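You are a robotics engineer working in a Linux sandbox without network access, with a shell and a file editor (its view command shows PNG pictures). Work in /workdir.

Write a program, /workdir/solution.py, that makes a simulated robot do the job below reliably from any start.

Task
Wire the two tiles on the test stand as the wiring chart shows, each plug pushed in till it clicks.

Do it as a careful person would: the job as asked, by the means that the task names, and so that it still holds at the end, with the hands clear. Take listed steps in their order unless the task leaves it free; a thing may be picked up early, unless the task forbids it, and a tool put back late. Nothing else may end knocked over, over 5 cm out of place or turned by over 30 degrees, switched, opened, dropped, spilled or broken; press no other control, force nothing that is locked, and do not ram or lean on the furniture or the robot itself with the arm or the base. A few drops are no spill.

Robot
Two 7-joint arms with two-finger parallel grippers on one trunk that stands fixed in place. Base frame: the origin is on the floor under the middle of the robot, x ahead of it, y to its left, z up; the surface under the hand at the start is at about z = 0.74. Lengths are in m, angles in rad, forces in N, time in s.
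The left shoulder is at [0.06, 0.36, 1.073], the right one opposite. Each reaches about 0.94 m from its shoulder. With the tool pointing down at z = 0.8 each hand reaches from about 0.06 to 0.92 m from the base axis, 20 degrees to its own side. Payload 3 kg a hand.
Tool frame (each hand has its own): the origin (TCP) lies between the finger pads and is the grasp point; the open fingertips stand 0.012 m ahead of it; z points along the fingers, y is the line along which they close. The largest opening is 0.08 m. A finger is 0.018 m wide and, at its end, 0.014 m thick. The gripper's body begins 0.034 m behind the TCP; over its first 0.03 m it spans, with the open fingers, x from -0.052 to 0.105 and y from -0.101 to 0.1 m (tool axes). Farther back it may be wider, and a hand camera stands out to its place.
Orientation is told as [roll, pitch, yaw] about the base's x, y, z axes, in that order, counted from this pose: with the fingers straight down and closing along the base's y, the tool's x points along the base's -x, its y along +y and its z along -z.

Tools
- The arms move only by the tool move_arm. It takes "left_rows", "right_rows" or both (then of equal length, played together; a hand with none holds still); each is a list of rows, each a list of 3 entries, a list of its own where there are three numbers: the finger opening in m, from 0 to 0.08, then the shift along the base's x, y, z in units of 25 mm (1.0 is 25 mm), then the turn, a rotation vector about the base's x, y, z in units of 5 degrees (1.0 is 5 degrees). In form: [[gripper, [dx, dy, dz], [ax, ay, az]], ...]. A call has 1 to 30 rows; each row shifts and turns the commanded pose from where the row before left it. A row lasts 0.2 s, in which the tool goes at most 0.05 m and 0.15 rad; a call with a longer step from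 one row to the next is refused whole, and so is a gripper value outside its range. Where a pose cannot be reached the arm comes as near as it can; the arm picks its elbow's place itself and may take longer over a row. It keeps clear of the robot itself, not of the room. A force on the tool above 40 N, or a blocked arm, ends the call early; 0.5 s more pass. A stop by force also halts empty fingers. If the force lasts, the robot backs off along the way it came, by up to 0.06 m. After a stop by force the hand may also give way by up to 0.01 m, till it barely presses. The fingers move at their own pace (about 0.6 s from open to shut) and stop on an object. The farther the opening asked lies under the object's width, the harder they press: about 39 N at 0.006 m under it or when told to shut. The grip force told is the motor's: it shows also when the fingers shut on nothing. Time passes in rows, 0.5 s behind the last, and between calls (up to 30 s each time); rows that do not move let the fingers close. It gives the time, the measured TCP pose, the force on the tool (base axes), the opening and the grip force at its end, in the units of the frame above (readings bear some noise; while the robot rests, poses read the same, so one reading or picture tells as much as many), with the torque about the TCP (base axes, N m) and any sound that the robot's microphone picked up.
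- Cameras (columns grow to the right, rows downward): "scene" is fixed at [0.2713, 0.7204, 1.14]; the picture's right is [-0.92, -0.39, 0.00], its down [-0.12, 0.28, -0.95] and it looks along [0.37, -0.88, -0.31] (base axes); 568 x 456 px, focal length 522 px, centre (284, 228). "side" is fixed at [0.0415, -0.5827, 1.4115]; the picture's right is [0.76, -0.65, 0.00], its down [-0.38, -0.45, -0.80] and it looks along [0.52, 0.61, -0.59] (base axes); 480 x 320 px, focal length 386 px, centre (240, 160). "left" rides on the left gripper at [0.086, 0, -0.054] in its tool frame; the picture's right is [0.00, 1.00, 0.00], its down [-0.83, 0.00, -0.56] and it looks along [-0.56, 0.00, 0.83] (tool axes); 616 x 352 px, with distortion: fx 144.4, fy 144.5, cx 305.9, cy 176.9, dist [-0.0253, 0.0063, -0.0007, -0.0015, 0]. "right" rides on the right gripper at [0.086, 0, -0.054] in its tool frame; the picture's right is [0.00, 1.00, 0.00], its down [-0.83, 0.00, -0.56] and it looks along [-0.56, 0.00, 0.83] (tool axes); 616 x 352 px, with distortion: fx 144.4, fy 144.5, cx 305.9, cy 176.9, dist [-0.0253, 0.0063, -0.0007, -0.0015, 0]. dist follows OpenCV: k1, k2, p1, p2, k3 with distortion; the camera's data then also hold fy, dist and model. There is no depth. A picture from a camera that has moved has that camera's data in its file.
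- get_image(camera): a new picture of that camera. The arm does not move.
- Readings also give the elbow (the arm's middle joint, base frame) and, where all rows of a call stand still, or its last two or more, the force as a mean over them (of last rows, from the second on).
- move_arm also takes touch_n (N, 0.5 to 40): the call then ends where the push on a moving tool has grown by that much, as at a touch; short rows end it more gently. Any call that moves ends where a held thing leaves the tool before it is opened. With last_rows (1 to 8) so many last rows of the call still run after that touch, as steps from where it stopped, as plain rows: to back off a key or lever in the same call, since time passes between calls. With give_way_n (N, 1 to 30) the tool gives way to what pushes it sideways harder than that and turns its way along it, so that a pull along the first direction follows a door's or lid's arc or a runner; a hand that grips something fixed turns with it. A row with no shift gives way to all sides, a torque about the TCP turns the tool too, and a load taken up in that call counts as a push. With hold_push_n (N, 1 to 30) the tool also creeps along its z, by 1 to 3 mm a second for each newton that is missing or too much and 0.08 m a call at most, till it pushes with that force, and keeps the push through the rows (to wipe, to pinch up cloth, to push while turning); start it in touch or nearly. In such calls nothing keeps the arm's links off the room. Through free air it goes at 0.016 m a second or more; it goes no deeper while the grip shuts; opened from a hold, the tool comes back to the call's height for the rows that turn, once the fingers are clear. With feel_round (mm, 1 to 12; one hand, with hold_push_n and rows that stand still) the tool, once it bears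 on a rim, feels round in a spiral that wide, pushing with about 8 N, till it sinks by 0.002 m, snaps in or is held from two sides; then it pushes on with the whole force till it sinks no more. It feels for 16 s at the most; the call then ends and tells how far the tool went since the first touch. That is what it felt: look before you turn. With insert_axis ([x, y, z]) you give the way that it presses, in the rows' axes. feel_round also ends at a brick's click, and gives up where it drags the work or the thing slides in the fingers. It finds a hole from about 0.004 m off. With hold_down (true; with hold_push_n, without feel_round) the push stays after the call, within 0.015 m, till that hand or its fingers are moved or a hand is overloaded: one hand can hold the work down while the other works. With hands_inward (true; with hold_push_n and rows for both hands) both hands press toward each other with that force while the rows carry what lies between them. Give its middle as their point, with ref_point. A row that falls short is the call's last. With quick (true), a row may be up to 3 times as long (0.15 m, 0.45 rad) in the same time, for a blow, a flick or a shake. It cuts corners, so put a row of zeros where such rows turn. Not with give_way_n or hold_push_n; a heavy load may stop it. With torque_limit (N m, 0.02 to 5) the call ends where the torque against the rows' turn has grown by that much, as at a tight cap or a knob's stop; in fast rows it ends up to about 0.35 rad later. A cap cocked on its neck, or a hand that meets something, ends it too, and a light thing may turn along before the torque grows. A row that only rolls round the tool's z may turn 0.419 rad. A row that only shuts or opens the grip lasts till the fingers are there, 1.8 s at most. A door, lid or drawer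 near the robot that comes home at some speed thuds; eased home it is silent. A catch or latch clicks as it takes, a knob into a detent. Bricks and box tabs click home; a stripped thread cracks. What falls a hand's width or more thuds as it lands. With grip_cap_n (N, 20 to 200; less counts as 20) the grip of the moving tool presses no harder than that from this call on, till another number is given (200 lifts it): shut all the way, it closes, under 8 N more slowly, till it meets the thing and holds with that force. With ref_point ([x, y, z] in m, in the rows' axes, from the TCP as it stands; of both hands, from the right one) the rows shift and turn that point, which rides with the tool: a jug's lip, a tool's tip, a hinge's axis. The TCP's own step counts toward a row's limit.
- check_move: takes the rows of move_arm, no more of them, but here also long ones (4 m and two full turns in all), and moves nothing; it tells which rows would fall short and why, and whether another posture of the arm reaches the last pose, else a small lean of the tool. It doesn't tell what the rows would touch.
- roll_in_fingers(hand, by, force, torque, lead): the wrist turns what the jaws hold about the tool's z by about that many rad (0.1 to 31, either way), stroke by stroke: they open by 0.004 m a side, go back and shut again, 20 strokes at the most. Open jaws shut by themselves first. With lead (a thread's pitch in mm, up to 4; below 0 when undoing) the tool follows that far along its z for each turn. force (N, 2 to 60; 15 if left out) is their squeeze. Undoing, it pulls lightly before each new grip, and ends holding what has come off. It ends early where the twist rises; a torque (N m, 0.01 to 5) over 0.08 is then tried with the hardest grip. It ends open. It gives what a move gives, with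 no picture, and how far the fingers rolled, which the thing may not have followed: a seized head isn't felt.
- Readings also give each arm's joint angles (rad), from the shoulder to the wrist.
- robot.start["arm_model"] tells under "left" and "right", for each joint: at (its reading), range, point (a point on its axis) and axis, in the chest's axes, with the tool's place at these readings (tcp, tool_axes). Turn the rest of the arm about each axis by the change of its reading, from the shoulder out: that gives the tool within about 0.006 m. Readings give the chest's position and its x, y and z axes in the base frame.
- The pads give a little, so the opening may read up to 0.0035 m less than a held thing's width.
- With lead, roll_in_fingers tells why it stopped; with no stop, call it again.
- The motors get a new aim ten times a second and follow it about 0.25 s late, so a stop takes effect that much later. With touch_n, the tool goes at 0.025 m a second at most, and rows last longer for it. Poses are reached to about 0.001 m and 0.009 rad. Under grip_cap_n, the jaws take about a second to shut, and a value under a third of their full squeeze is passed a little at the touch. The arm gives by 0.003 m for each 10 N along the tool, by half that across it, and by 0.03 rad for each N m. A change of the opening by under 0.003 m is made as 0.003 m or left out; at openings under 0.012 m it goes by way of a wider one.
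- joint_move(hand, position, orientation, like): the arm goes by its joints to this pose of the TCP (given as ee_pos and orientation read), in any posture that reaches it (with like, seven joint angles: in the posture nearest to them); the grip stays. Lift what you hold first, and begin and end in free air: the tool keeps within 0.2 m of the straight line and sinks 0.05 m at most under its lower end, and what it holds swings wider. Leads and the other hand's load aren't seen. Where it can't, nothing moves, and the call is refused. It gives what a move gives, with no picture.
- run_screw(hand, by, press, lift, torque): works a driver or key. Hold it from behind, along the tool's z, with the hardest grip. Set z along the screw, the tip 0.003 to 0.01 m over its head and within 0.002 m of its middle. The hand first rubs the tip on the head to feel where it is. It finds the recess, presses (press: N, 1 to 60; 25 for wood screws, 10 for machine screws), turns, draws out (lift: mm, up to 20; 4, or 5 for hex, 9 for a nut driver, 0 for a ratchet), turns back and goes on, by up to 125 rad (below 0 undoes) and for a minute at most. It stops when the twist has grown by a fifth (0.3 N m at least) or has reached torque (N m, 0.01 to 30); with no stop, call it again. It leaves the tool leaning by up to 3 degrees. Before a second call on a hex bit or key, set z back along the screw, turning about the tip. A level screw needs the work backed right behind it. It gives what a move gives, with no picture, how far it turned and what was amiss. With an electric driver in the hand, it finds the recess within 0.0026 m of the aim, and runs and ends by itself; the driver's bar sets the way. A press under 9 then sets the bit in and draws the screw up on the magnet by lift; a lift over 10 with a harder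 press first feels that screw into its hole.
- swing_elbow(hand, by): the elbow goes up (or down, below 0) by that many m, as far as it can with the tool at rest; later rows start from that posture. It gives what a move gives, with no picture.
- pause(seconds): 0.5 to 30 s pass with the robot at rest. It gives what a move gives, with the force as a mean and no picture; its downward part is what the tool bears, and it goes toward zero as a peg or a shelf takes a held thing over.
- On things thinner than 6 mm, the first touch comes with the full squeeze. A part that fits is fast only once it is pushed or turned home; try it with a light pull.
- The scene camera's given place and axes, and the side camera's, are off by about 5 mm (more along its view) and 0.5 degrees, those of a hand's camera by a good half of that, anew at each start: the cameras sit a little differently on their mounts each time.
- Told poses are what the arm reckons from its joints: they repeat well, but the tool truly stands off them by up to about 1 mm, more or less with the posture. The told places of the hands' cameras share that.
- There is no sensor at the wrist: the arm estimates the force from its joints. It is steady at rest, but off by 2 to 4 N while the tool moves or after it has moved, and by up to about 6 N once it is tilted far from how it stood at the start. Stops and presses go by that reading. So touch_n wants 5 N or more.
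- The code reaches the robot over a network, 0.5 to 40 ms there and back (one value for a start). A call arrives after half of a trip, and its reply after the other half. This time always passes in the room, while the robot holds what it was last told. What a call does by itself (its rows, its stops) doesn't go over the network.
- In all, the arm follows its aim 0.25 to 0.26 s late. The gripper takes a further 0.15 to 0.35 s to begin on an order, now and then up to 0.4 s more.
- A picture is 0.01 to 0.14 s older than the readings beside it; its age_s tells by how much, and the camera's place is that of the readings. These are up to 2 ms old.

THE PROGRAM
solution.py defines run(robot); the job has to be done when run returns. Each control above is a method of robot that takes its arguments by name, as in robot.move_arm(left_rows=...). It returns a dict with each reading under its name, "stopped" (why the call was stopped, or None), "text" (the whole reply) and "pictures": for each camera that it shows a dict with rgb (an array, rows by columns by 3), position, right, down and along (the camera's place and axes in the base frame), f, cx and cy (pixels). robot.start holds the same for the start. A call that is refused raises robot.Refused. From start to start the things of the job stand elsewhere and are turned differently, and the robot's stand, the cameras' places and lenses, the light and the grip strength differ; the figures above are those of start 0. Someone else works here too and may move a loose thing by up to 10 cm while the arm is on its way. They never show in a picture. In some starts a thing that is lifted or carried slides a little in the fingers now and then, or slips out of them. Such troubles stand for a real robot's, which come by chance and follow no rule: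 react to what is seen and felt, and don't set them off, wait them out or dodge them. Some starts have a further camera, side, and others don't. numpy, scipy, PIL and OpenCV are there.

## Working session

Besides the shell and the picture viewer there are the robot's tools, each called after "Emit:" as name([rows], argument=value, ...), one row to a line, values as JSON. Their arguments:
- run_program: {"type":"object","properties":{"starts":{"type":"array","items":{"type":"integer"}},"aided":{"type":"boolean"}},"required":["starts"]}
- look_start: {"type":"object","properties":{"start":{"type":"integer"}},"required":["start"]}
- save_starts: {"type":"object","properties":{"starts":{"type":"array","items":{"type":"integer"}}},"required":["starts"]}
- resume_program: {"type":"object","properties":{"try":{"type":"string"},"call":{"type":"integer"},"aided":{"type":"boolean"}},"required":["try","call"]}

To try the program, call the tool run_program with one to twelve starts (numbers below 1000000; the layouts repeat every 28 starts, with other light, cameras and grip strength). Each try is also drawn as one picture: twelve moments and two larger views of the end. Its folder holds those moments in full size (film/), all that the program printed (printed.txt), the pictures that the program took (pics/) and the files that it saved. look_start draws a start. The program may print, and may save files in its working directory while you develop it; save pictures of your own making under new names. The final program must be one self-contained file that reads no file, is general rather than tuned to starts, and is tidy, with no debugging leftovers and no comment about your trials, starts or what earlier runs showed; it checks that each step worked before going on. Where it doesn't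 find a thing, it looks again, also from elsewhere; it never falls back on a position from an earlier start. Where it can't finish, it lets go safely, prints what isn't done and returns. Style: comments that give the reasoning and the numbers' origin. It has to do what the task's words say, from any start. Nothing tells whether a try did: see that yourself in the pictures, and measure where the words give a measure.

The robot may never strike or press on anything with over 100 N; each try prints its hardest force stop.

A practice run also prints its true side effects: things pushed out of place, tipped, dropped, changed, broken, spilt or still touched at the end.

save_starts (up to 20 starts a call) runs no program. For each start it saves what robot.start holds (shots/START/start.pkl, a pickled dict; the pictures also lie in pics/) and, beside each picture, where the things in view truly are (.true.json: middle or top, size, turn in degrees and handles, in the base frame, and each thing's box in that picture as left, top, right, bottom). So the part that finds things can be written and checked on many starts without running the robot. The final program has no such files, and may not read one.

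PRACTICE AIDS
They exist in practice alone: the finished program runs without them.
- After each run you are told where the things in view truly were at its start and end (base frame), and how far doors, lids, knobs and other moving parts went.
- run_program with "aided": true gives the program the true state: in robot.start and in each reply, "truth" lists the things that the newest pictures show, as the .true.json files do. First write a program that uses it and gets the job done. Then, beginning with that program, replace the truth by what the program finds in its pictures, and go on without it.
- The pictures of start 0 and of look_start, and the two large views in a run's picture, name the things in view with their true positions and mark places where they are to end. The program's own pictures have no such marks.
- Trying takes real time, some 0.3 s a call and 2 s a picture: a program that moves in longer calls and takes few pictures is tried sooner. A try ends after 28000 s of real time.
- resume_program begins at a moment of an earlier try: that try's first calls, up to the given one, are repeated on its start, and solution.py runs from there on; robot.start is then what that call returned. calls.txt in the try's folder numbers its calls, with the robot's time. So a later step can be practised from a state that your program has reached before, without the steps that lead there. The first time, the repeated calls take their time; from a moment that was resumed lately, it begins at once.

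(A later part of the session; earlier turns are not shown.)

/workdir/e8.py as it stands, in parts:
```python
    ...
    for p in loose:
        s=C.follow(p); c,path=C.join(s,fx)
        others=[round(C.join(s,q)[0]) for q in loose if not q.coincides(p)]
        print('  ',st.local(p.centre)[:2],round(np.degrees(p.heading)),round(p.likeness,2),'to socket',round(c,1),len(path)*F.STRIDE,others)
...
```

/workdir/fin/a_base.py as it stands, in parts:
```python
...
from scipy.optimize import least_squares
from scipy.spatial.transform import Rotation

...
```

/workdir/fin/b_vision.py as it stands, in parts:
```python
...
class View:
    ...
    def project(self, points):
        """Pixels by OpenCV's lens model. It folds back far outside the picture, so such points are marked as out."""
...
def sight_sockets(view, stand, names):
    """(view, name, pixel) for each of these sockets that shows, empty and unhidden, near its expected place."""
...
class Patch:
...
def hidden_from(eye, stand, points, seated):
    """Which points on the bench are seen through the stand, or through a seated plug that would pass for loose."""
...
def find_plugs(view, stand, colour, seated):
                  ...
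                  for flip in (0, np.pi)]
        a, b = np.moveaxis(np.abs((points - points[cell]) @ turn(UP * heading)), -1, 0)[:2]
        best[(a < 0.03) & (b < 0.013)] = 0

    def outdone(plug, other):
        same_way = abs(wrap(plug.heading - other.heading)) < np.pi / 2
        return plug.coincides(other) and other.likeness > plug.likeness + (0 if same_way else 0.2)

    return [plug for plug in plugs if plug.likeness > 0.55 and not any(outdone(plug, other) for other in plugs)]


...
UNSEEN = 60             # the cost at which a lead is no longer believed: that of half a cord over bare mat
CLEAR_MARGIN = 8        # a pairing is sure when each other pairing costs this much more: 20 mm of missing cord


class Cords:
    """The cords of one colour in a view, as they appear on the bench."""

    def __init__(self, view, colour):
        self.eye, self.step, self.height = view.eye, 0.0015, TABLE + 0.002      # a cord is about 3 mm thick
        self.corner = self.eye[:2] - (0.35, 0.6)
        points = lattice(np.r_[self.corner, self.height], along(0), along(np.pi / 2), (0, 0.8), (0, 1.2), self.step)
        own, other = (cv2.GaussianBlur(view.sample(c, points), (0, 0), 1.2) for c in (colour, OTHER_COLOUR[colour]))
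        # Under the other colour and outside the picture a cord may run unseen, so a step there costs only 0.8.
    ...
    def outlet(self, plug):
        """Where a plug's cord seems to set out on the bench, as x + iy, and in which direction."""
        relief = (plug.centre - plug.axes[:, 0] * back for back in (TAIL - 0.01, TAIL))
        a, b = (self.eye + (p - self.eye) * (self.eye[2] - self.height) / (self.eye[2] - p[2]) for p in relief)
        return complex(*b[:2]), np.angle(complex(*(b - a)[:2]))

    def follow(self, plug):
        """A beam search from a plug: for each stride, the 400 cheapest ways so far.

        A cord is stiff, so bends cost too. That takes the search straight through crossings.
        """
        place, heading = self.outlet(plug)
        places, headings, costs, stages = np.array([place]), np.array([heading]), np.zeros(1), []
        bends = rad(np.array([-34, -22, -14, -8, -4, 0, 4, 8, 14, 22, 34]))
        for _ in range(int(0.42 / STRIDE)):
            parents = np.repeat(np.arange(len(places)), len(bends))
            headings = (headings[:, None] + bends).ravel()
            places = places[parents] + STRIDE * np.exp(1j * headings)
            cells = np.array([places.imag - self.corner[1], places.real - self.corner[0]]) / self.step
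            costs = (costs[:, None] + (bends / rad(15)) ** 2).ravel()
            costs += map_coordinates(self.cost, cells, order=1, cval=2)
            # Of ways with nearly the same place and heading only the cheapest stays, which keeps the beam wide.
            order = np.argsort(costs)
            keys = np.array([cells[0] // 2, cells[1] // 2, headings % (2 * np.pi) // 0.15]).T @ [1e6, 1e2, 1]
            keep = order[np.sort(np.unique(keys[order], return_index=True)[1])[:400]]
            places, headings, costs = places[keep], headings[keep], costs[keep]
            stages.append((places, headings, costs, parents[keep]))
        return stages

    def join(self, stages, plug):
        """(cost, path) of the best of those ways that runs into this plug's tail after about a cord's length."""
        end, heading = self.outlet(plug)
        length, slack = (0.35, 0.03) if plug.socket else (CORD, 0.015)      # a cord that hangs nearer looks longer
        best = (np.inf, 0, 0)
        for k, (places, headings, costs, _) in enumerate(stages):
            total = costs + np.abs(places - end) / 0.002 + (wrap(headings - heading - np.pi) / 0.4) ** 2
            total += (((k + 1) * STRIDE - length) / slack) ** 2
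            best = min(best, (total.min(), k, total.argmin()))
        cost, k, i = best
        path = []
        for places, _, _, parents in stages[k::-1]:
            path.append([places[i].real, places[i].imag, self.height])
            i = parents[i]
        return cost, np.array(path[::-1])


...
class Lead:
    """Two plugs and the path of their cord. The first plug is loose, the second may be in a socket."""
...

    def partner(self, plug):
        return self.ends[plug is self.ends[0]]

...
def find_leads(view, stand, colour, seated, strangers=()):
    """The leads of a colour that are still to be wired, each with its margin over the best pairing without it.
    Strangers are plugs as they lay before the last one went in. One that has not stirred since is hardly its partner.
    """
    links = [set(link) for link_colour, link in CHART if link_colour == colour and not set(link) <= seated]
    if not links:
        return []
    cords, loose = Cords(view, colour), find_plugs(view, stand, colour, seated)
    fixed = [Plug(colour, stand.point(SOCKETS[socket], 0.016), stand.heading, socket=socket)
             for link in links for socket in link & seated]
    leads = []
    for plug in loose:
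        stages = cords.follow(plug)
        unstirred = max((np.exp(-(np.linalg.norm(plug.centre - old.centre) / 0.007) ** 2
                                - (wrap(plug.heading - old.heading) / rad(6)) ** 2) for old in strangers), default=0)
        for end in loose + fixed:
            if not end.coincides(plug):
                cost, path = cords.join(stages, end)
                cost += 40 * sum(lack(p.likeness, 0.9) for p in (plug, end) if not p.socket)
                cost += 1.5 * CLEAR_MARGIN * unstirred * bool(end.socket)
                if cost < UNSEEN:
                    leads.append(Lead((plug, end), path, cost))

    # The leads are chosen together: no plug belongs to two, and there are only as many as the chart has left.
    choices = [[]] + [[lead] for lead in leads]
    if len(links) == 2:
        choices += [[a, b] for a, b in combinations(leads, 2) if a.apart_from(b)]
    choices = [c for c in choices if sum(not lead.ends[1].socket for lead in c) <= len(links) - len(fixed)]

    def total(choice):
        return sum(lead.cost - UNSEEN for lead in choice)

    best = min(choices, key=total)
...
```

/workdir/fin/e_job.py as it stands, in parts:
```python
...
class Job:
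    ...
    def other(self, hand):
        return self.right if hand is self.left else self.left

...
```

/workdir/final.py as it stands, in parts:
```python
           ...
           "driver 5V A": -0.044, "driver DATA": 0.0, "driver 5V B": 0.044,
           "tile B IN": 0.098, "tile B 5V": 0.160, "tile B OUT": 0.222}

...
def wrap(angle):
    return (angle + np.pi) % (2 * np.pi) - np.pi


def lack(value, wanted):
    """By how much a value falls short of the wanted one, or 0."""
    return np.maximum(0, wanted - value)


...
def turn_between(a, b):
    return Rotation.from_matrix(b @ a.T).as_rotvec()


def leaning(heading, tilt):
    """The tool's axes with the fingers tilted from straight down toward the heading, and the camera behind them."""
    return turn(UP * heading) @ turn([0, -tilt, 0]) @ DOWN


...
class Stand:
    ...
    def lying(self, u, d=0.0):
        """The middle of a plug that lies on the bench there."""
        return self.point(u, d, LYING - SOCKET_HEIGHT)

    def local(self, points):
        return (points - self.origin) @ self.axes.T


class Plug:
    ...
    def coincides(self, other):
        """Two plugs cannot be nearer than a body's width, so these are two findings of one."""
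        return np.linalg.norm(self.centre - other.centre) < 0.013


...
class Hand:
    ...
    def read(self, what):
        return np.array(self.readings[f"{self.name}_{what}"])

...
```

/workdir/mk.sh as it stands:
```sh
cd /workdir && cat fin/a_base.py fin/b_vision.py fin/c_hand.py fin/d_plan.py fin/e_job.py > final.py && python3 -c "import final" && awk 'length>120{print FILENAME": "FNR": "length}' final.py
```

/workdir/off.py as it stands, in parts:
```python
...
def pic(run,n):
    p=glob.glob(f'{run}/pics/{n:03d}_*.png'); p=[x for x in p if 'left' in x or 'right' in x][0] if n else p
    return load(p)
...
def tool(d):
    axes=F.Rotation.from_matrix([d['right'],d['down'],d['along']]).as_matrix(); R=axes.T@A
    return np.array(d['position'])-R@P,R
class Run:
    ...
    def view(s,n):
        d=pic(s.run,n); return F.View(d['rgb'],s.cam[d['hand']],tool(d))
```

```bash
cd /workdir && cp final.py prev.py && python - <<'EOF'
p='fin/b_vision.py'; s=open(p).read()
s=s.replace('''    def follow(self, plug):
        """A beam search from a plug: for each stride, the 400 cheapest ways so far.

        A cord is stiff, so bends cost too. That takes the search straight through crossings.
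        """''','''    def follow(self, plug, limpness):
        """A beam search from a plug: for each stride, the 400 cheapest ways so far.

        A cord is stiff, so bends cost too. That takes the search straight through crossings.
        """''')
s=s.replace("headings = (headings[:, None] + bends).ravel()","headings = (headings[:, None] + limpness * bends).ravel()")
s=s.replace('''        stages = cords.follow(plug)
''','''        searches = [(cords.follow(plug, limpness), penalty) for limpness, penalty in LIMPNESS]
''')
s=s.replace('''                cost, path = cords.join(stages, end)
''','''                cost, path = min((cords.join(stages, end, penalty) for stages, penalty in searches), key=lambda way: way[0])
''')
s=s.replace("def join(self, stages, plug):","def join(self, stages, plug, penalty):").replace("return cost, np.array(path[::-1])","return cost + penalty, np.array(path[::-1])")
s=s.replace('''class Cords:''','''LIMPNESS = ((1, 0), (2.5, 25))


class Cords:''')
open(p,'w').write(s)
EOF
sh mk.sh; sed -i 's/s=C.follow(p); c,path=C.join(s,fx)/s=C.follow(p,L); c,path=C.join(s,fx,0)/; s/C.join(s,q)/C.join(s,q,0)/; s/^T=\[\]/T=[]; import os; L=float(os.environ["L"])/' e8.py; L=2.5 OMP_NUM_THREADS=1 python e8.py 416 422 425 466 547 553 556 848 854
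```

```text
final.py: 578: 124
view 416
   [-0.044  0.137] -36 1.06 to socket 6.8 0.34 [172]
   [-0.05   0.145] 139 0.98 to socket 17.0 0.385 [145]
   [0.176 0.17 ] 13 0.98 to socket 297.5 0.155 [244, 242]
   lead [-0.044  0.137] tile A 5V 32 10
view 422
   [-0.044  0.138] -35 1.09 to socket 39.8 0.37 [64, 171, 67]
   [-0.052  0.148] 139 1.07 to socket 70.0 0.375 [46, 138, 56]
   [0.178 0.169] 11 0.96 to socket 227.7 0.35000000000000003 [170, 160, 171]
   [-0.07   0.178] 150 0.55 to socket 69.6 0.375 [29, 29, 128]
view 425
   [0.177 0.169] 14 1.06 to socket 241.1 0.34500000000000003 [169, 2, 178]
   [-0.042  0.135] -33 1.07 to socket 21.6 0.23500000000000001 [177, 221, 89]
   [0.27  0.145] 14 1.0 to socket 202.0 0.34500000000000003 [3, 122, 131]
   [-0.065  0.166] -19 0.58 to socket 9.3 0.315 [205, 94, 245]
   lead [0.177 0.169] None 7 53
   lead [-0.042  0.135] tile A 5V 47 0
view 466
   [-0.034  0.139] -45 1.03 to socket 6.4 0.34500000000000003 [166]
   [0.177 0.17 ] 13 0.98 to socket 297.7 0.155 [241]
   lead [-0.034  0.139] tile A 5V 31 29
view 547
   [-0.03  0.15] -51 1.0 to socket 19.9 0.24 [161]
   [0.177 0.17 ] 13 0.98 to socket 298.8 0.14 [247]
   lead [-0.03  0.15] tile A 5V 45 15
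view 553
   [-0.03   0.151] -51 1.08 to socket 65.0 0.31 [74, 83, 154]
   [-0.072  0.183] 128 0.59 to socket 70.4 0.395 [23, 117]
   [-0.072  0.182] -43 0.6 to socket 74.9 0.255 [64, 177]
   [0.177 0.168] 12 0.96 to socket 228.2 0.34500000000000003 [168, 167, 188]
view 556
   [0.176 0.169] 13 1.06 to socket 241.1 0.34500000000000003 [3, 168, 264]
   [0.269 0.146] 14 1.02 to socket 202.1 0.34500000000000003 [3, 120, 227]
   [-0.03   0.151] -50 1.07 to socket 13.8 0.26 [167, 211, 27]
   [-0.183 -0.008] -166 0.56 to socket 66.5 0.155 [155, 200, 29]
   lead [0.269 0.146] None 8 52
   lead [-0.03   0.151] tile A 5V 39 21
view 848
   [-0.03   0.168] -46 0.98 to socket 13.6 0.265 [165]
   [0.177 0.17 ] 13 0.98 to socket 295.8 0.16 [236]
   lead [-0.03   0.168] tile A 5V 39 21
view 854
   [-0.03   0.168] -46 1.05 to socket 69.1 0.295 [158]
   [0.177 0.169] 12 0.97 to socket 227.6 0.35000000000000003 [168]
```

View /workdir/v/m.png

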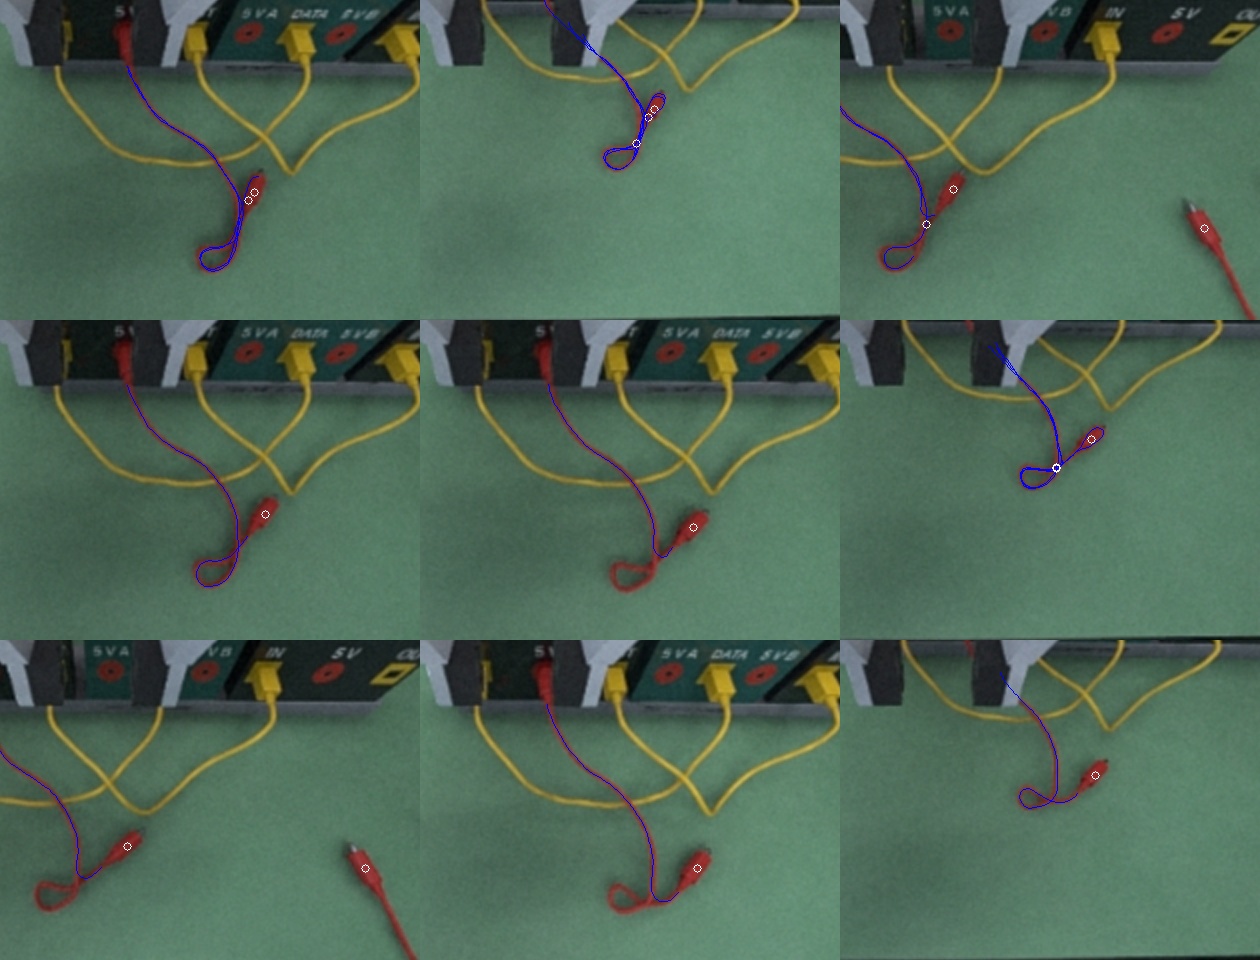

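```bash
cd /workdir && python - <<'EOF'
p='fin/b_vision.py'; s=open(p).read()
s=s.replace('''LIMPNESS = ((1, 0), (2.5, 25))


class Cords:''','''class Cords:''')
s=s.replace('''CLEAR_MARGIN = 8        # a pairing is sure when each other pairing costs this much more: 20 mm of missing cord
''','''CLEAR_MARGIN = 8        # a pairing is sure when each other pairing costs this much more: 20 mm of missing cord
KINKED = 25             # added to a way with kinks, so that any way without them still wins by a clear margin
''')
s=s.replace('''    def follow(self, plug, limpness):
        """A beam search from a plug: for each stride, the 400 cheapest ways so far.

        A cord is stiff, so bends cost too. That takes the search straight through crossings.
        """
        place, heading = self.outlet(plug)
        places, headings, costs, stages = np.array([place]), np.array([heading]), np.zeros(1), []
''','''    def follow(self, plug, kinks=False):
        """A beam search from a plug: for each stride, the 400 cheapest ways so far.

        A cord is stiff, so bends cost too. That takes the search straight through crossings. With kinks it turns
        by up to 85 degrees a stride, as a twisted cord does in its loop.
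        """
        place, heading = self.outlet(plug)
        places, headings, costs, stages = np.array([place]), np.array([heading]), np.array([KINKED * kinks]), []
''')
s=s.replace("headings = (headings[:, None] + limpness * bends).ravel()","headings = (headings[:, None] + bends * (2.5 if kinks else 1)).ravel()")
s=s.replace('''        searches = [(cords.follow(plug, limpness), penalty) for limpness, penalty in LIMPNESS]
''','''        # Only a cord that is held fast at one end keeps a twist.
        smooth, kinked = cords.follow(plug), cords.follow(plug, kinks=True) if fixed else None
''')
s=s.replace('''                cost, path = min((cords.join(stages, end, penalty) for stages, penalty in searches), key=lambda way: way[0])
''','''                ways = [cords.join(stages, end) for stages in ((smooth, kinked) if end.socket else (smooth,))]
                cost, path = min(ways, key=lambda way: way[0])
''')
s=s.replace("def join(self, stages, plug, penalty):","def join(self, stages, plug):").replace("return cost + penalty, np.array(path[::-1])","return cost, np.array(path[::-1])")
open(p,'w').write(s)
EOF
sh mk.sh; diff prev.py final.py
cat > e9.py <<'EOF'
import sys,glob,numpy as np,final as F,prev as P
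from off import *
def desc(st,L): return sorted((tuple(st.local(l.ends[0].centre)[:2].round(3)) if l.ends[1].socket else tuple(np.mean([st.local(p.centre)[:2] for p in l.ends],0).round(3)),round(np.degrees(l.ends[0].heading)) if l.ends[1].socket else 0,str(l.ends[1].socket),bool(l.margin>=8),round(l.cost),round(l.margin)) for l in L)
for run in sys.argv[1:]:
    try: R=Run(run)
    except Exception as e: print(run,'skip',e); continue
    V={n:R.view(n) for n in R.ns}; H={n:pic(run,n)['hand'] for n in R.ns}; later=set(); out=[]; cnt=0
    for n in R.ns[::-1]:
        v,st=V[n],R.stand[H[n]]; later|={x[1] for x in F.sight_sockets(v,st,F.SOCKETS)}
        u,d,h=st.local(v.tool[0])
        if abs(h-0.13)>0.006 or np.linalg.norm(F.turn_between(v.tool[1],F.leaning(st.heading,F.rad(-10))))>0.05: continue
        seated=set(F.SOCKETS)-later-{'tile B OUT'}
        for c in F.COLOURS:
            if not any(k==c and len(set(l)&seated)==1 for k,l in F.CHART): continue
            a,b=desc(st,P.find_leads(v,st,c,seated)),desc(st,F.find_leads(v,st,c,seated)); cnt+=1
            if [x[:4] for x in a]!=[x[:4] for x in b]: out.append(f'  {n} {c} u={u:.2f} d={d:.2f}\n     old {a}\n     new {b}'.replace('np.float64',''))
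    print(run,cnt,'views',len(out),'changed'); [print(o) for o in out[::-1]]; sys.stdout.flush()
EOF
export OMP_NUM_THREADS=1
(python e9.py runs/034_* runs/030_* runs/033_* > v/a.txt 2>&1 &) ; timeout 570 python e9.py $(ls -d runs/035_* | grep -v 184) runs/036_* > v/b.txt 2>&1; cat v/a.txt v/b.txt | cut -c1-220
```

```text
473a474
> KINKED = 25             # added to a way with kinks, so that any way without them still wins by a clear margin
494c495
<     def follow(self, plug):
---
>     def follow(self, plug, kinks=False):
497c498,499
<         A cord is stiff, so bends cost too. That takes the search straight through crossings.
---
>         A cord is stiff, so bends cost too. That takes the search straight through crossings. With kinks it turns
>         by up to 85 degrees a stride, as a twisted cord does in its loop.
500c502
<         places, headings, costs, stages = np.array([place]), np.array([heading]), np.zeros(1), []
---
>         places, headings, costs, stages = np.array([place]), np.array([heading]), np.array([KINKED * kinks]), []
504c506
<             headings = (headings[:, None] + bends).ravel()
---
>             headings = (headings[:, None] + bends * (2.5 if kinks else 1)).ravel()
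570c572,573
<         stages = cords.follow(plug)
---
>         # Only a cord that is held fast at one end keeps a twist.
>         smooth, kinked = cords.follow(plug), cords.follow(plug, kinks=True) if fixed else None
575c578,579
<                 cost, path = cords.join(stages, end)
---
>                 ways = [cords.join(stages, end) for stages in ((smooth, kinked) if end.socket else (smooth,))]
>                 cost, path = min(ways, key=lambda way: way[0])
Traceback (most recent call last):
  File "/workdir/e9.py", line 15, in <module>
    a,b=desc(st,P.find_leads(v,st,c,seated)),desc(st,F.find_leads(v,st,c,seated)); cnt+=1
                ^^^^^^^^^^^^
AttributeError: 'numpy.ndarray' object has no attribute 'find_leads'
Traceback (most recent call last):
  File "/workdir/e9.py", line 15, in <module>
    a,b=desc(st,P.find_leads(v,st,c,seated)),desc(st,F.find_leads(v,st,c,seated)); cnt+=1
                ^^^^^^^^^^^^
AttributeError: 'numpy.ndarray' object has no attribute 'find_leads'
```

```bash
cd /workdir && sed -i 's/prev as P/prev/; s/P.find_leads/prev.find_leads/' e9.py; export OMP_NUM_THREADS=1
(python e9.py runs/034_* runs/030_* runs/033_* > v/a.txt 2>&1 &) ; timeout 570 python e9.py $(ls -d runs/035_* | grep -v 184) runs/036_* > v/b.txt 2>&1; sleep 5; cat v/a.txt v/b.txt | cut -c1-220
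```

```text
runs/034_start168 4 views 0 changed
runs/034_start169 4 views 0 changed
runs/034_start170 4 views 0 changed
runs/034_start171 8 views 0 changed
runs/034_start172 23 views 14 changed
  301 red u=-0.18 d=0.14
     old []
     new [(((-0.051), (0.16)), -35, 'tile A 5V', True, 31, 21)]
  304 red u=-0.31 d=0.14
     old []
     new [(((-0.051), (0.161)), -34, 'tile A 5V', True, 31, 19)]
  307 red u=-0.18 d=0.23
     old []
     new [(((-0.051), (0.161)), -36, 'tile A 5V', False, 59, 1)]
  311 red u=-0.05 d=0.14
     old [(((-0.061), (0.176)), 153, 'tile A 5V', True, 46, 14), (((0.202), (0.138)), 0, 'None', True, 9, 47)]
     new [(((-0.051), (0.161)), -36, 'tile A 5V', True, 30, 14), (((0.202), (0.138)), 0, 'None', True, 9, 47)]
  314 red u=-0.32 d=0.23
     old [(((-0.063), (0.176)), 150, 'tile A 5V', True, 51, 9)]
     new [(((-0.052), (0.161)), -35, 'tile A 5V', True, 31, 15)]
  332 red u=-0.18 d=0.14
     old []
     new [(((-0.051), (0.161)), -35, 'tile A 5V', True, 31, 21)]
  335 red u=-0.31 d=0.14
     old []
     new [(((-0.051), (0.16)), -34, 'tile A 5V', True, 32, 18)]
  341 red u=-0.05 d=0.13
     old [(((0.202), (0.138)), 0, 'None', True, 9, 45)]
     new [(((-0.051), (0.161)), -36, 'tile A 5V', True, 30, 30), (((0.202), (0.138)), 0, 'None', True, 9, 45)]
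  345 red u=-0.32 d=0.23
     old []
     new [(((-0.051), (0.161)), -35, 'tile A 5V', True, 31, 16)]
  349 red u=0.06 d=0.23
     old [(((-0.06), (0.167)), 141, 'tile A 5V', True, 48, 12), (((0.2), (0.138)), 0, 'None', True, 10, 50)]
     new [(((-0.053), (0.159)), -36, 'tile A 5V', True, 33, 9), (((0.2), (0.138)), 0, 'None', True, 10, 50)]
  371 red u=-0.18 d=0.14
     old []
     new [(((-0.044), (0.148)), -31, 'tile A 5V', True, 31, 29)]
  374 red u=-0.31 d=0.14
     old []
     new [(((-0.044), (0.147)), -29, 'tile A 5V', True, 33, 20)]
  380 red u=-0.05 d=0.13
     old [(((0.202), (0.138)), 0, 'None', True, 8, 44)]
     new [(((-0.045), (0.148)), -33, 'tile A 5V', True, 30, 30), (((0.202), (0.138)), 0, 'None', True, 8, 44)]
  383 red u=-0.32 d=0.23
     old [(((-0.055), (0.166)), 157, 'tile A 5V', False, 53, 7)]
     new [(((-0.044), (0.148)), -30, 'tile A 5V', True, 31, 17)]
runs/034_start173 4 views 0 changed
runs/034_start174 4 views 0 changed
runs/034_start175 4 views 0 changed
runs/034_start176 4 views 0 changed
runs/034_start177 4 views 0 changed
runs/034_start178 4 views 0 changed
runs/034_start179 8 views 2 changed
  321 red u=-0.18 d=0.13
     old []
     new [(((-0.053), (0.153)), -35, 'tile A 5V', True, 31, 29)]
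  324 red u=-0.31 d=0.13
     old []
     new [(((-0.052), (0.154)), -27, 'tile A 5V', True, 34, 26)]
runs/035_start180 4 views 0 changed
runs/035_start181 5 views 0 changed
runs/035_start182 4 views 0 changed
runs/035_start183 4 views 0 changed
runs/035_start185 4 views 0 changed
runs/035_start186 7 views 0 changed
runs/035_start187 4 views 0 changed
runs/036_start188 4 views 0 changed
runs/036_start189 3 views 0 changed
runs/036_start190 4 views 0 changed
runs/036_start191 4 views 0 changed
runs/036_start192 4 views 0 changed
runs/036_start193 4 views 0 changed
runs/036_start194 3 views 0 changed
runs/036_start195 8 views 0 changed
```

```bash
cd /workdir && sleep 120; tail -n +58 v/a.txt | cut -c1-220; pgrep -f e9.py; export OMP_NUM_THREADS=1; (python e9.py runs/028_* > v/a.txt 2>&1 &) ; timeout 440 python e9.py runs/026_* > v/b.txt 2>&1; cat v/a.txt v/b.txt | grep -v " 0 changed" | cut -c1-200; cat v/a.txt v/b.txt | grep -c views
```

```text
  324 red u=-0.31 d=0.13
     old []
     new [(((-0.052), (0.154)), -27, 'tile A 5V', True, 34, 26)]
runs/030_start111 8 views 0 changed
runs/030_start130 6 views 0 changed
runs/030_start139 7 views 0 changed
runs/030_start158 2 views 0 changed
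10279
24grep: (standard input): binary file matches
```

```bash
cd /workdir && sleep 60; pgrep -f e9.py; cat v/a.txt v/b.txt | tr -d '\0' | grep -a -v " 0 changed" | cut -c1-200; cat v/a.txt v/b.txt | grep -a -c views
```

```text
runs/026_start67 8 views 2 changed
  299 red u=-0.18 d=0.13
     old []
     new [(((-0.054), (0.154)), -43, 'tile A 5V', True, 30, 30)]
  302 red u=-0.31 d=0.13
     old []
     new [(((-0.052), (0.155)), -35, 'tile A 5V', True, 34, 26)]
runs/026_start74 12 views 1 changed
  328 red u=-0.31 d=0.13
     old [(((0.018), (0.162)), 60, 'driver 5V A', False, 17, 7)]
     new [(((0.007), (0.09)), 22, 'driver 5V A', True, 36, 17), (((0.023), (0.076)), 0, 'None', True, 24, 17)]
runs/026_start83 6 views 1 changed
  359 red u=-0.18 d=0.13
     old []
     new [(((-0.117), (0.16)), 104, 'driver 5V A', True, 32, 28)]
24
```

```bash
cd /workdir && cat > e10.py <<'EOF'
import sys,numpy as np,cv2,final as F,prev
from off import *
T=[]
for spec in sys.argv[1:]:
    run,n,extra=spec.split(':'); n=int(n); R=Run(run); seated={'tile A IN','driver DATA','tile A OUT','tile B IN',*extra.split(',')}
    v=R.view(n); st=R.stand[pic(run,n)['hand']]
    for M in (None,prev,F):
        im=cv2.resize(pic(run,n)['rgb'][...,::-1].copy(),None,fx=3,fy=3,interpolation=cv2.INTER_CUBIC)
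        if M:
            for l,c in zip(M.find_leads(v,st,'red',seated),((255,0,0),(255,255,0))):
                cv2.polylines(im,[(v.project(l.path)*3+1).astype(np.int32)],False,c,1)
                for p in l.ends: cv2.circle(im,tuple((v.project(p.centre)*3).astype(int).tolist()),6,c,1)
                print(run,n,M.__name__,[(st.local(p.centre)[:2],round(p.likeness,2)) for p in l.ends],round(l.cost),round(l.margin))
        x,y=(v.project(st.lying(0.02,0.1))*3).astype(int); x=np.clip(x,300,1848-300); y=np.clip(y,260,1056-260)
        T.append(im[y-260:y+260,x-300:x+300][::-1,::-1])
cv2.imwrite('v/m.png',np.vstack([np.hstack(T[i:i+3]) for i in range(0,len(T),3)]))
EOF
OMP_NUM_THREADS=1 python e10.py "runs/026_start74:328:driver 5V A" "runs/026_start83:359:driver 5V A"; ls runs/026_start74/pics/3*.png | sed 's/.*\///' | tr '\n' ' '
```

```text
runs/026_start74 328 prev [(array([0.018, 0.162]), np.float64(1.07)), (array([-0.044,  0.016]), 0.0)] 17 7
runs/026_start74 328 final [(array([0.007, 0.09 ]), np.float64(1.09)), (array([-0.044,  0.016]), 0.0)] 36 17
runs/026_start74 328 final [(array([0.018, 0.162]), np.float64(1.07)), (array([ 0.027, -0.011]), np.float64(0.75))] 24 17
runs/026_start83 359 final [(array([-0.117,  0.16 ]), np.float64(1.05)), (array([-0.044,  0.016]), 0.0)] 32 28
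325_left.png 328_left.png 331_left.png 335_left.png 339_left.png 342_left.png 351_left.png 354_left.png 357_left.png 360_left.png 365_left.png 374_left.png 379_left.png 388_left.png 393_left.png 396_left.png 
```

View /workdir/v/m.png

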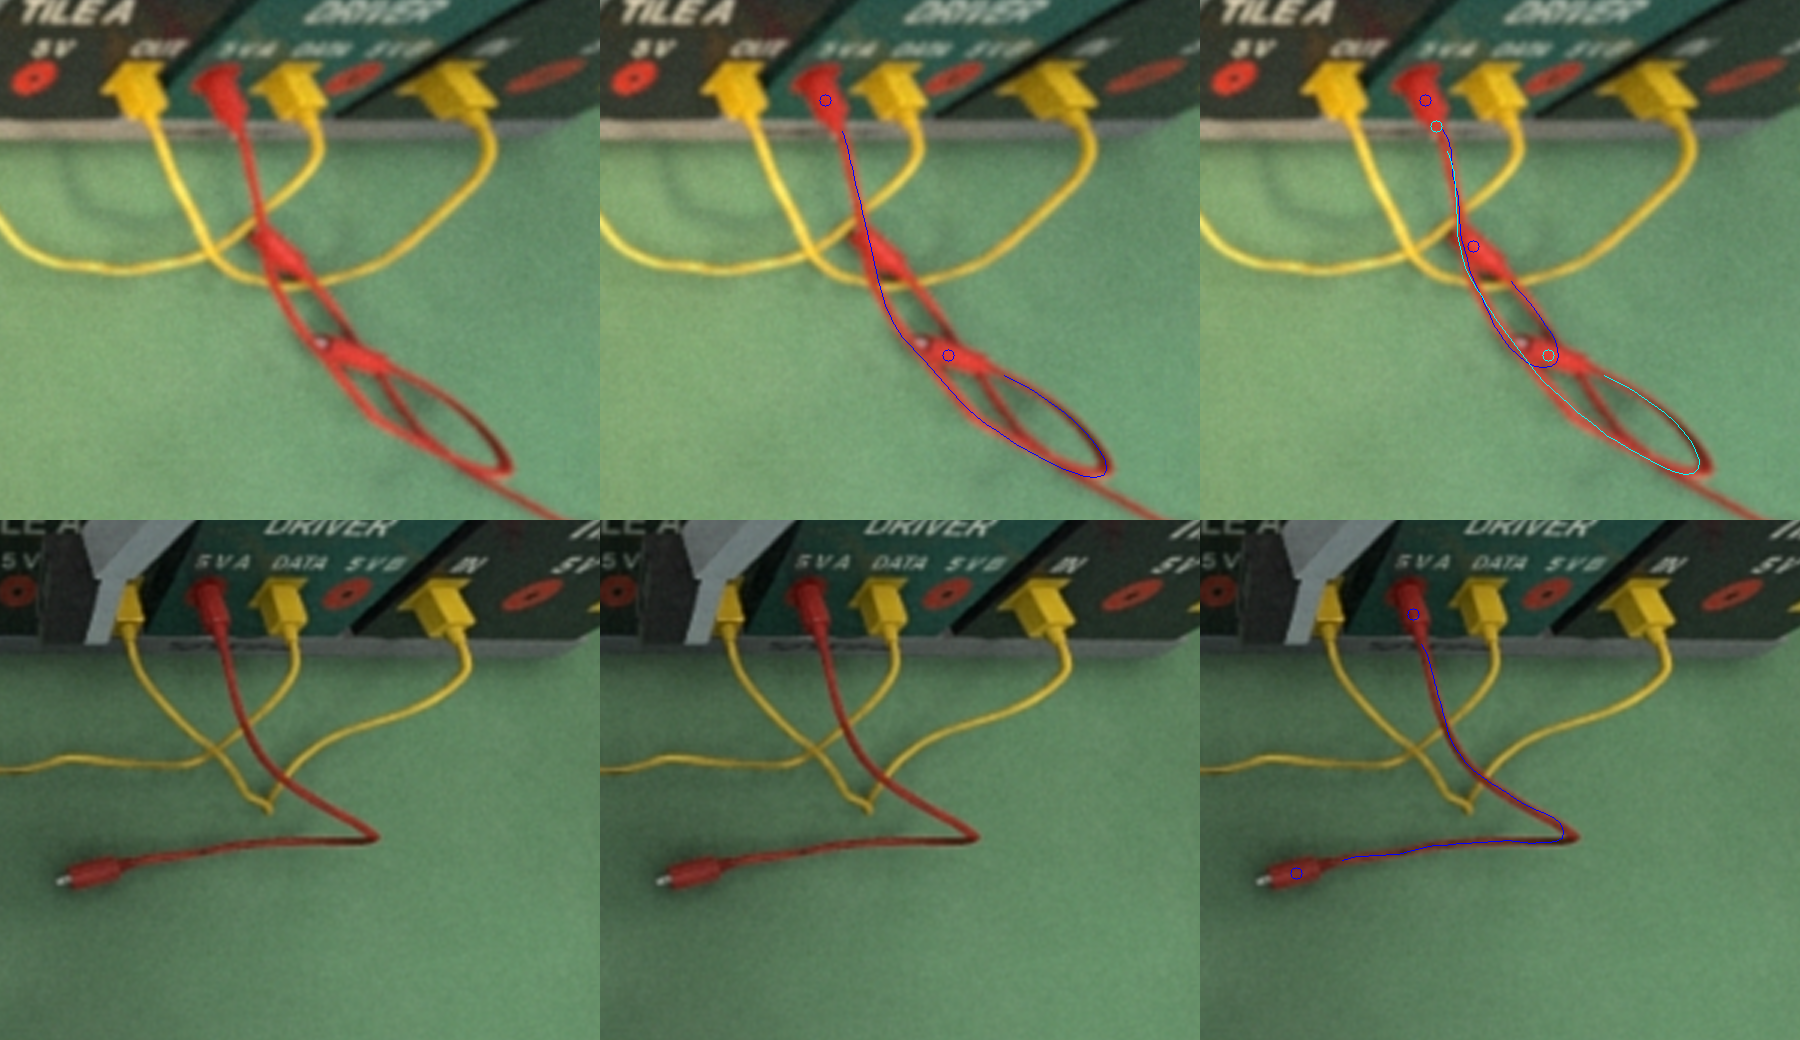

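```bash
cd /workdir && python - <<'EOF'
p='fin/b_vision.py'; s=open(p).read()
a=s.index("    leads = []\n    for plug in loose:"); b=s.index("    # The leads are chosen together")
s=s[:a]+'''
    def ways(plug, ends, kinks):
        stages = cords.follow(plug, kinks)
        unstirred = max((np.exp(-(np.linalg.norm(plug.centre - old.centre) / 0.007) ** 2
                                - (wrap(plug.heading - old.heading) / rad(6)) ** 2) for old in strangers), default=0)
        for end in ends:
            cost, path = cords.join(stages, end)
            cost += 40 * sum(lack(p.likeness, 0.9) for p in (plug, end) if not p.socket)
            cost += 1.5 * CLEAR_MARGIN * unstirred * bool(end.socket)
            if cost < UNSEEN and not end.coincides(plug):
                yield Lead((plug, end), path, cost)

    leads = [lead for plug in loose for lead in ways(plug, loose + fixed, kinks=False)]
    # A cord that is fast at one end may have twisted. Kinks fit false pairings too, so they are the last resort.
    for end in fixed:
        if not any(end in lead.ends and lead.cost < UNSEEN / 2 for lead in leads):
            leads += [lead for plug in loose for lead in ways(plug, [end], kinks=True)]

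'''+s[b:]
s=s.replace("def follow(self, plug, kinks=False):","def follow(self, plug, kinks):")
s=s.replace('''    return [plug for plug in plugs if plug.likeness > 0.55 and not any(outdone(plug, other) for other in plugs)]
''','''    # The fit may have drawn a candidate from beside a seated plug onto it.
    plugs = [plug for plug in plugs if plug.likeness > 0.55 and not hidden_from(view.eye, stand, plug.centre, seated)]
    return [plug for plug in plugs if not any(outdone(plug, other) for other in plugs)]
''')
s=s.replace("KINKED = 25             # added to a way with kinks, so that any way without them still wins by a clear margin",
"KINKED = 25             # added to a way with kinks: what a cord without them costs at the most, if it is seen well")
open(p,'w').write(s)
EOF
sh mk.sh; sed -i 's/if not any(k==c and len(set(l)&seated)==1 for k,l in F.CHART): continue/if not any(k==c and not set(l)<=seated for k,l in F.CHART): continue/' e9.py
export OMP_NUM_THREADS=1; python e10.py "runs/026_start74:328:driver 5V A" "runs/026_start83:359:driver 5V A"
(python e9.py runs/026_* runs/028_* runs/030_* runs/033_* > v/a2.txt 2>&1 &) ; (python e9.py $(ls -d runs/035_* | grep -v 184) runs/036_* runs/034_* > v/b2.txt 2>&1 &); sleep 540; cat v/a2.txt v/b2.txt | grep -c views
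```

```text
runs/026_start74 328 prev [(array([0.018, 0.162]), np.float64(1.07)), (array([-0.044,  0.016]), 0.0)] 17 7
runs/026_start74 328 final [(array([0.018, 0.162]), np.float64(1.07)), (array([-0.044,  0.016]), 0.0)] 17 24
runs/026_start83 359 final [(array([-0.117,  0.16 ]), np.float64(1.05)), (array([-0.044,  0.016]), 0.0)] 32 28
14
```

```bash
cd /workdir; for i in $(seq 57); do pgrep -f e9.py >/dev/null || break; sleep 10; done; cat v/a2.txt v/b2.txt | grep -c views
```

```text
32
```

```bash
cd /workdir; for i in $(seq 57); do pgrep -f e9.py >/dev/null || break; sleep 10; done; cat v/a2.txt v/b2.txt | grep -c views; cat v/a2.txt v/b2.txt | grep -v " 0 changed" | tr -d "()'" | cut -c1-150 | awk '/start172/{print; skip=1; next} /^runs/{skip=0} !skip'
```

```text
Still running in the background as job /tmp/bash_jobs.1000/bef3458833e6 (pid 10544).
```

```bash
cd /workdir; cat /tmp/bash_jobs.1000/bef3458833e6/stdout; ls /tmp/bash_jobs.1000/bef3458833e6; ps aux | grep e9.py | head -5 | cut -c1-150; cat v/a2.txt v/b2.txt | grep -c views
```

```text
pid
stderr
stdout
waiter
agent    10839  0.0  0.0   4320  2680 ?        S    11:28   0:00 grep e9.py
44
```

```bash
cd /workdir; for i in $(seq 50); do ps aux | grep -q "[e]9.py runs" || break; sleep 10; done; cat v/a2.txt v/b2.txt | grep views | awk '{s+=$2; n++} END{print n, s}'; cat v/a2.txt v/b2.txt | grep -v " 0 changed" | tr -d "()'" | cut -c1-150 | awk '/start172/{print; skip=1; next} /^runs/{skip=0} !skip'
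```

```text
47 785
runs/026_start56 13 views 1 changed
  277 red u=-0.18 d=0.13
     old [-0.263, 0.224, 84, tile A 5V, False, 7, 7]
     new [-0.263, 0.224, 84, tile A 5V, True, 7, 53]
runs/026_start67 16 views 2 changed
  299 red u=-0.18 d=0.13
     old []
     new [-0.054, 0.154, -43, tile A 5V, True, 30, 30]
  302 red u=-0.31 d=0.13
     old []
     new [-0.052, 0.155, -35, tile A 5V, True, 34, 26]
runs/026_start74 36 views 6 changed
  325 red u=-0.18 d=0.13
     old [0.007, 0.076, 0, None, True, 14, 21, 0.007, 0.093, 21, driver 5V A, True, 19, 21]
     new [0.021, 0.164, 57, driver 5V A, False, 15, 5]
  328 red u=-0.31 d=0.13
     old [0.018, 0.162, 60, driver 5V A, False, 17, 7]
     new [0.018, 0.162, 60, driver 5V A, True, 17, 24]
  331 red u=-0.18 d=0.23
     old [-0.001, 0.047, 0, None, True, 22, 38, 0.022, 0.163, 57, driver 5V A, True, 19, 41]
     new [0.022, 0.163, 57, driver 5V A, True, 19, 38]
  351 red u=-0.18 d=0.14
     old [0.009, 0.072, 0, None, False, 17, 4, 0.02, 0.14, 4, driver 5V A, False, 10, 4]
     new [0.009, 0.095, 20, driver 5V A, True, 15, 11, 0.024, 0.154, 0, None, True, 44, 11]
  354 red u=-0.31 d=0.13
     old [0.019, 0.143, 11, driver 5V A, False, 11, 5, 0.025, 0.076, 0, None, False, 31, 5]
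     new [0.008, 0.093, 24, driver 5V A, True, 20, 12, 0.022, 0.159, 0, None, True, 40, 12]
  357 red u=-0.18 d=0.23
     old [0.006, 0.078, 0, None, False, 22, 3, 0.02, 0.143, 10, driver 5V A, False, 19, 3]
     new [0.016, 0.123, 0, None, False, 46, 2, 0.024, 0.156, 15, driver 5V A, False, 23, 2]
runs/026_start83 24 views 1 changed
  359 red u=-0.18 d=0.13
     old []
     new [-0.117, 0.16, 104, driver 5V A, True, 32, 28]
runs/035_start181 13 views 1 changed
  288 red u=-0.18 d=0.13
     old [-0.359, 0.066, 60, tile A 5V, False, 7, 5]
     new [-0.359, 0.066, 60, tile A 5V, True, 7, 53]
runs/035_start186 20 views 1 changed
  305 red u=-0.18 d=0.13
     old [0.016, 0.097, 31, driver 5V A, False, 16, 5, 0.041, 0.066, 0, None, False, 22, 5]
     new [0.016, 0.097, 31, driver 5V A, False, 16, 6, 0.055, 0.128, 0, None, False, 27, 6]
runs/034_start171 41 views 1 changed
  410 red u=-0.18 d=0.14
     old [-0.137, 0.074, 0, None, True, 20, 40, 0.074, 0.085, 0, None, True, 9, 38]
     new [0.074, 0.085, 0, None, True, 9, 38]
runs/034_start172 31 views 14 changed
runs/034_start179 16 views 2 changed
  321 red u=-0.18 d=0.13
     old []
     new [-0.053, 0.153, -35, tile A 5V, True, 31, 29]
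  324 red u=-0.31 d=0.13
     old []
     new [-0.052, 0.154, -27, tile A 5V, True, 34, 26]
```

```bash
cd /workdir; sed -i 's/y-260:y+260,x-300:x+300/y-260:y+150,x-250:x+200/' e10.py; OMP_NUM_THREADS=1 python e10.py "runs/026_start74:325:driver 5V A" "runs/026_start74:351:driver 5V A" "runs/035_start186:305:driver 5V A" | sed 's/np.float64//g;s/array//g'
```

```text
runs/026_start74 325 prev [(([0.007, 0.093]), (1.1)), (([-0.044,  0.016]), 0.0)] 19 21
runs/026_start74 325 prev [(([-0.007, -0.012]), (0.96)), (([0.021, 0.164]), (1.04))] 14 21
runs/026_start74 325 final [(([0.021, 0.164]), (1.04)), (([-0.044,  0.016]), 0.0)] 15 5
runs/026_start74 351 prev [(([-0.007, -0.012]), (0.92)), (([0.024, 0.156]), (1.07))] 17 4
runs/026_start74 351 prev [(([0.02, 0.14]), (1.15)), (([-0.044,  0.016]), 0.0)] 10 4
runs/026_start74 351 final [(([0.009, 0.095]), (1.13)), (([-0.044,  0.016]), 0.0)] 15 11
runs/026_start74 351 final [(([0.028, 0.168]), (1.02)), (([0.02, 0.14]), (1.15))] 44 11
runs/035_start186 305 prev [(([0.016, 0.097]), (1.06)), (([-0.044,  0.016]), 0.0)] 16 5
runs/035_start186 305 prev [(([0.087, 0.147]), (0.99)), (([-0.005, -0.016]), (0.72))] 22 5
runs/035_start186 305 final [(([0.016, 0.097]), (1.06)), (([-0.044,  0.016]), 0.0)] 16 6
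runs/035_start186 305 final [(([0.023, 0.109]), (0.91)), (([0.087, 0.147]), (0.99))] 27 6
```

View /workdir/v/m.png

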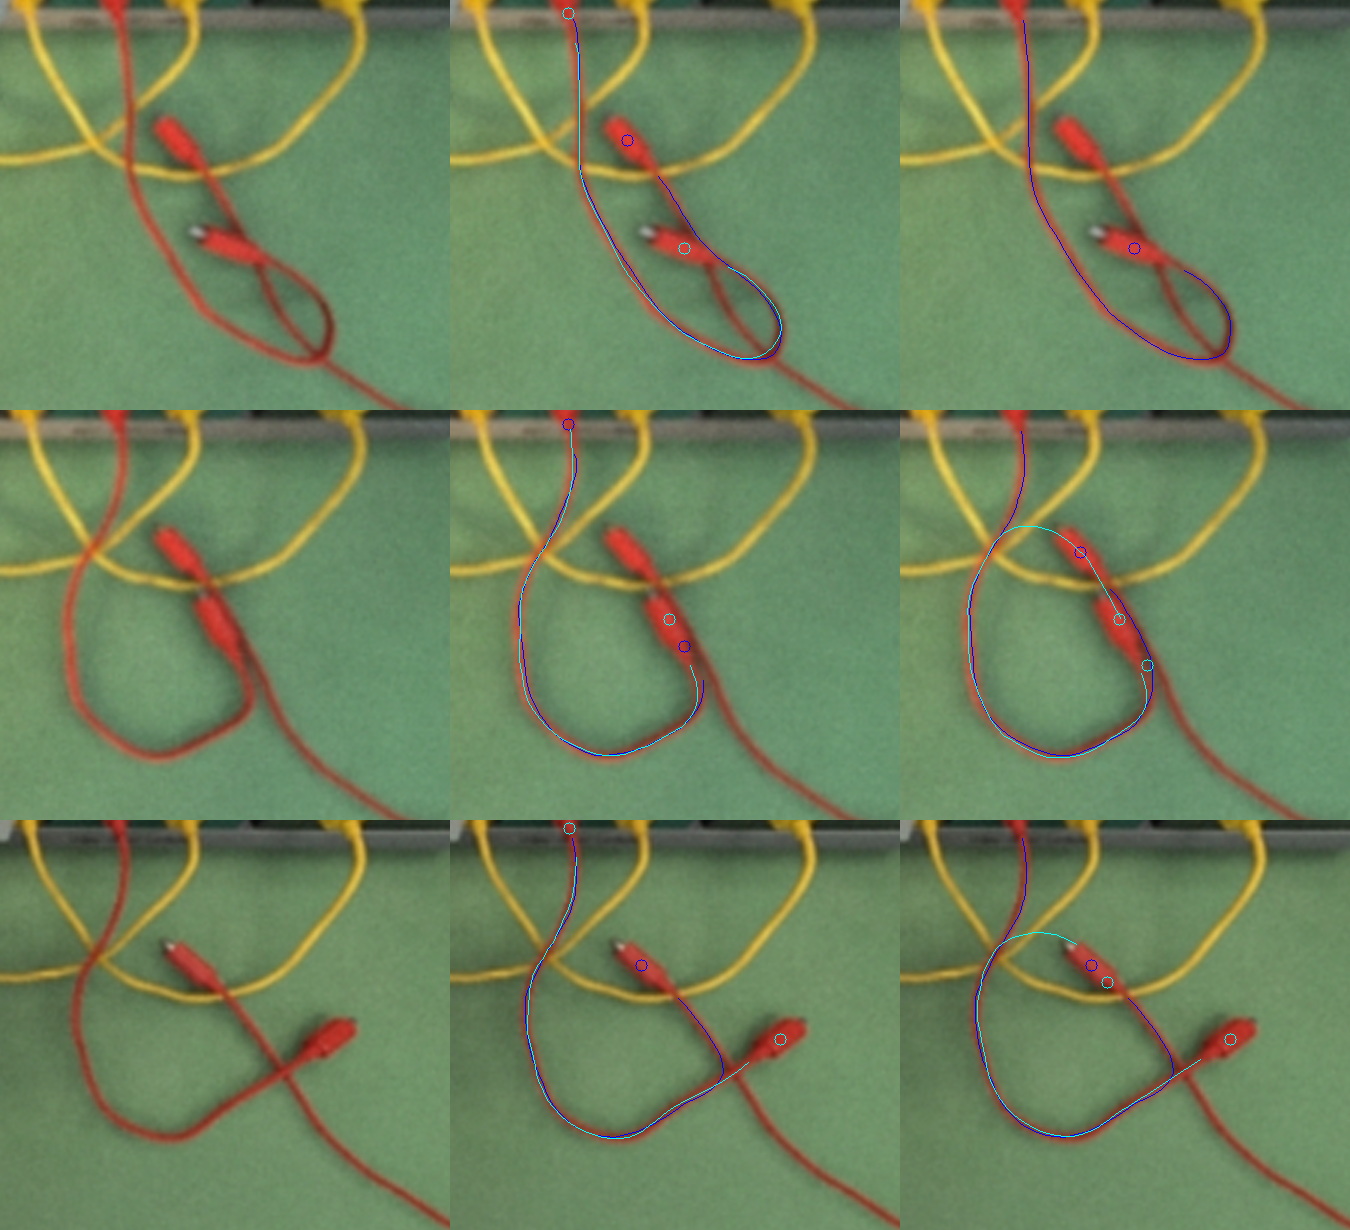

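```bash
cd /workdir && python - <<'EOF'
p='fin/b_vision.py'; s=open(p).read()
s=s.replace('''    def partner(self, plug):''','''    def overlap(self, other):
        """For how many strides the two paths run within a cord's thickness of each other."""
        middles = (other.path[1:] + other.path[:-1]) / 2
        return (cdist(self.path, np.vstack([other.path, middles])).min(1) < 0.003).sum()

    def partner(self, plug):''')
s=s.replace('''    def total(choice):
        return sum(lead.cost - UNSEEN for lead in choice)
''','''    def total(choice):          # a stretch of cord is evidence for one lead only; for a second it is as bare mat
        return sum(lead.cost - UNSEEN for lead in choice) + sum(2 * a.overlap(b) for a, b in combinations(choice, 2))
''')
open(p,'w').write(s)
p='fin/a_base.py'; s=open(p).read()
s=s.replace("from scipy.spatial.transform import Rotation","from scipy.spatial.distance import cdist\nfrom scipy.spatial.transform import Rotation")
open(p,'w').write(s)
EOF
sh mk.sh; export OMP_NUM_THREADS=1; python e10.py "runs/026_start74:325:driver 5V A" "runs/026_start74:351:driver 5V A" "runs/026_start74:354:driver 5V A" "runs/026_start74:357:driver 5V A" "runs/035_start186:305:driver 5V A" | sed 's/np.float64//g;s/array//g' | grep final
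nohup python e9.py runs/026_* runs/028_* runs/030_* runs/033_* > v/a3.txt 2>&1 &
nohup python e9.py $(ls -d runs/035_* | grep -v 184) runs/036_* runs/034_* > v/b3.txt 2>&1 &
```

```text
runs/026_start74 325 final [(([0.021, 0.164]), (1.04)), (([-0.044,  0.016]), 0.0)] 15 5
runs/026_start74 351 final [(([0.02, 0.14]), (1.15)), (([-0.044,  0.016]), 0.0)] 10 5
runs/026_start74 354 final [(([0.019, 0.143]), (1.12)), (([-0.044,  0.016]), 0.0)] 11 2
runs/026_start74 357 final [(([0.02 , 0.143]), (1.17)), (([-0.044,  0.016]), 0.0)] 19 4
runs/035_start186 305 final [(([0.087, 0.147]), (0.99)), (([-0.044,  0.016]), 0.0)] 9 8
```

```bash
cd /workdir; for i in $(seq 400); do ps aux | grep -q "[e]9.py runs" || break; sleep 10; done; cat v/a3.txt v/b3.txt | grep views | awk '{s+=$2; n++} END{print n, s}'
```

```text
Still running in the background as job /tmp/bash_jobs.1000/2648d143a777 (pid 10989).
```

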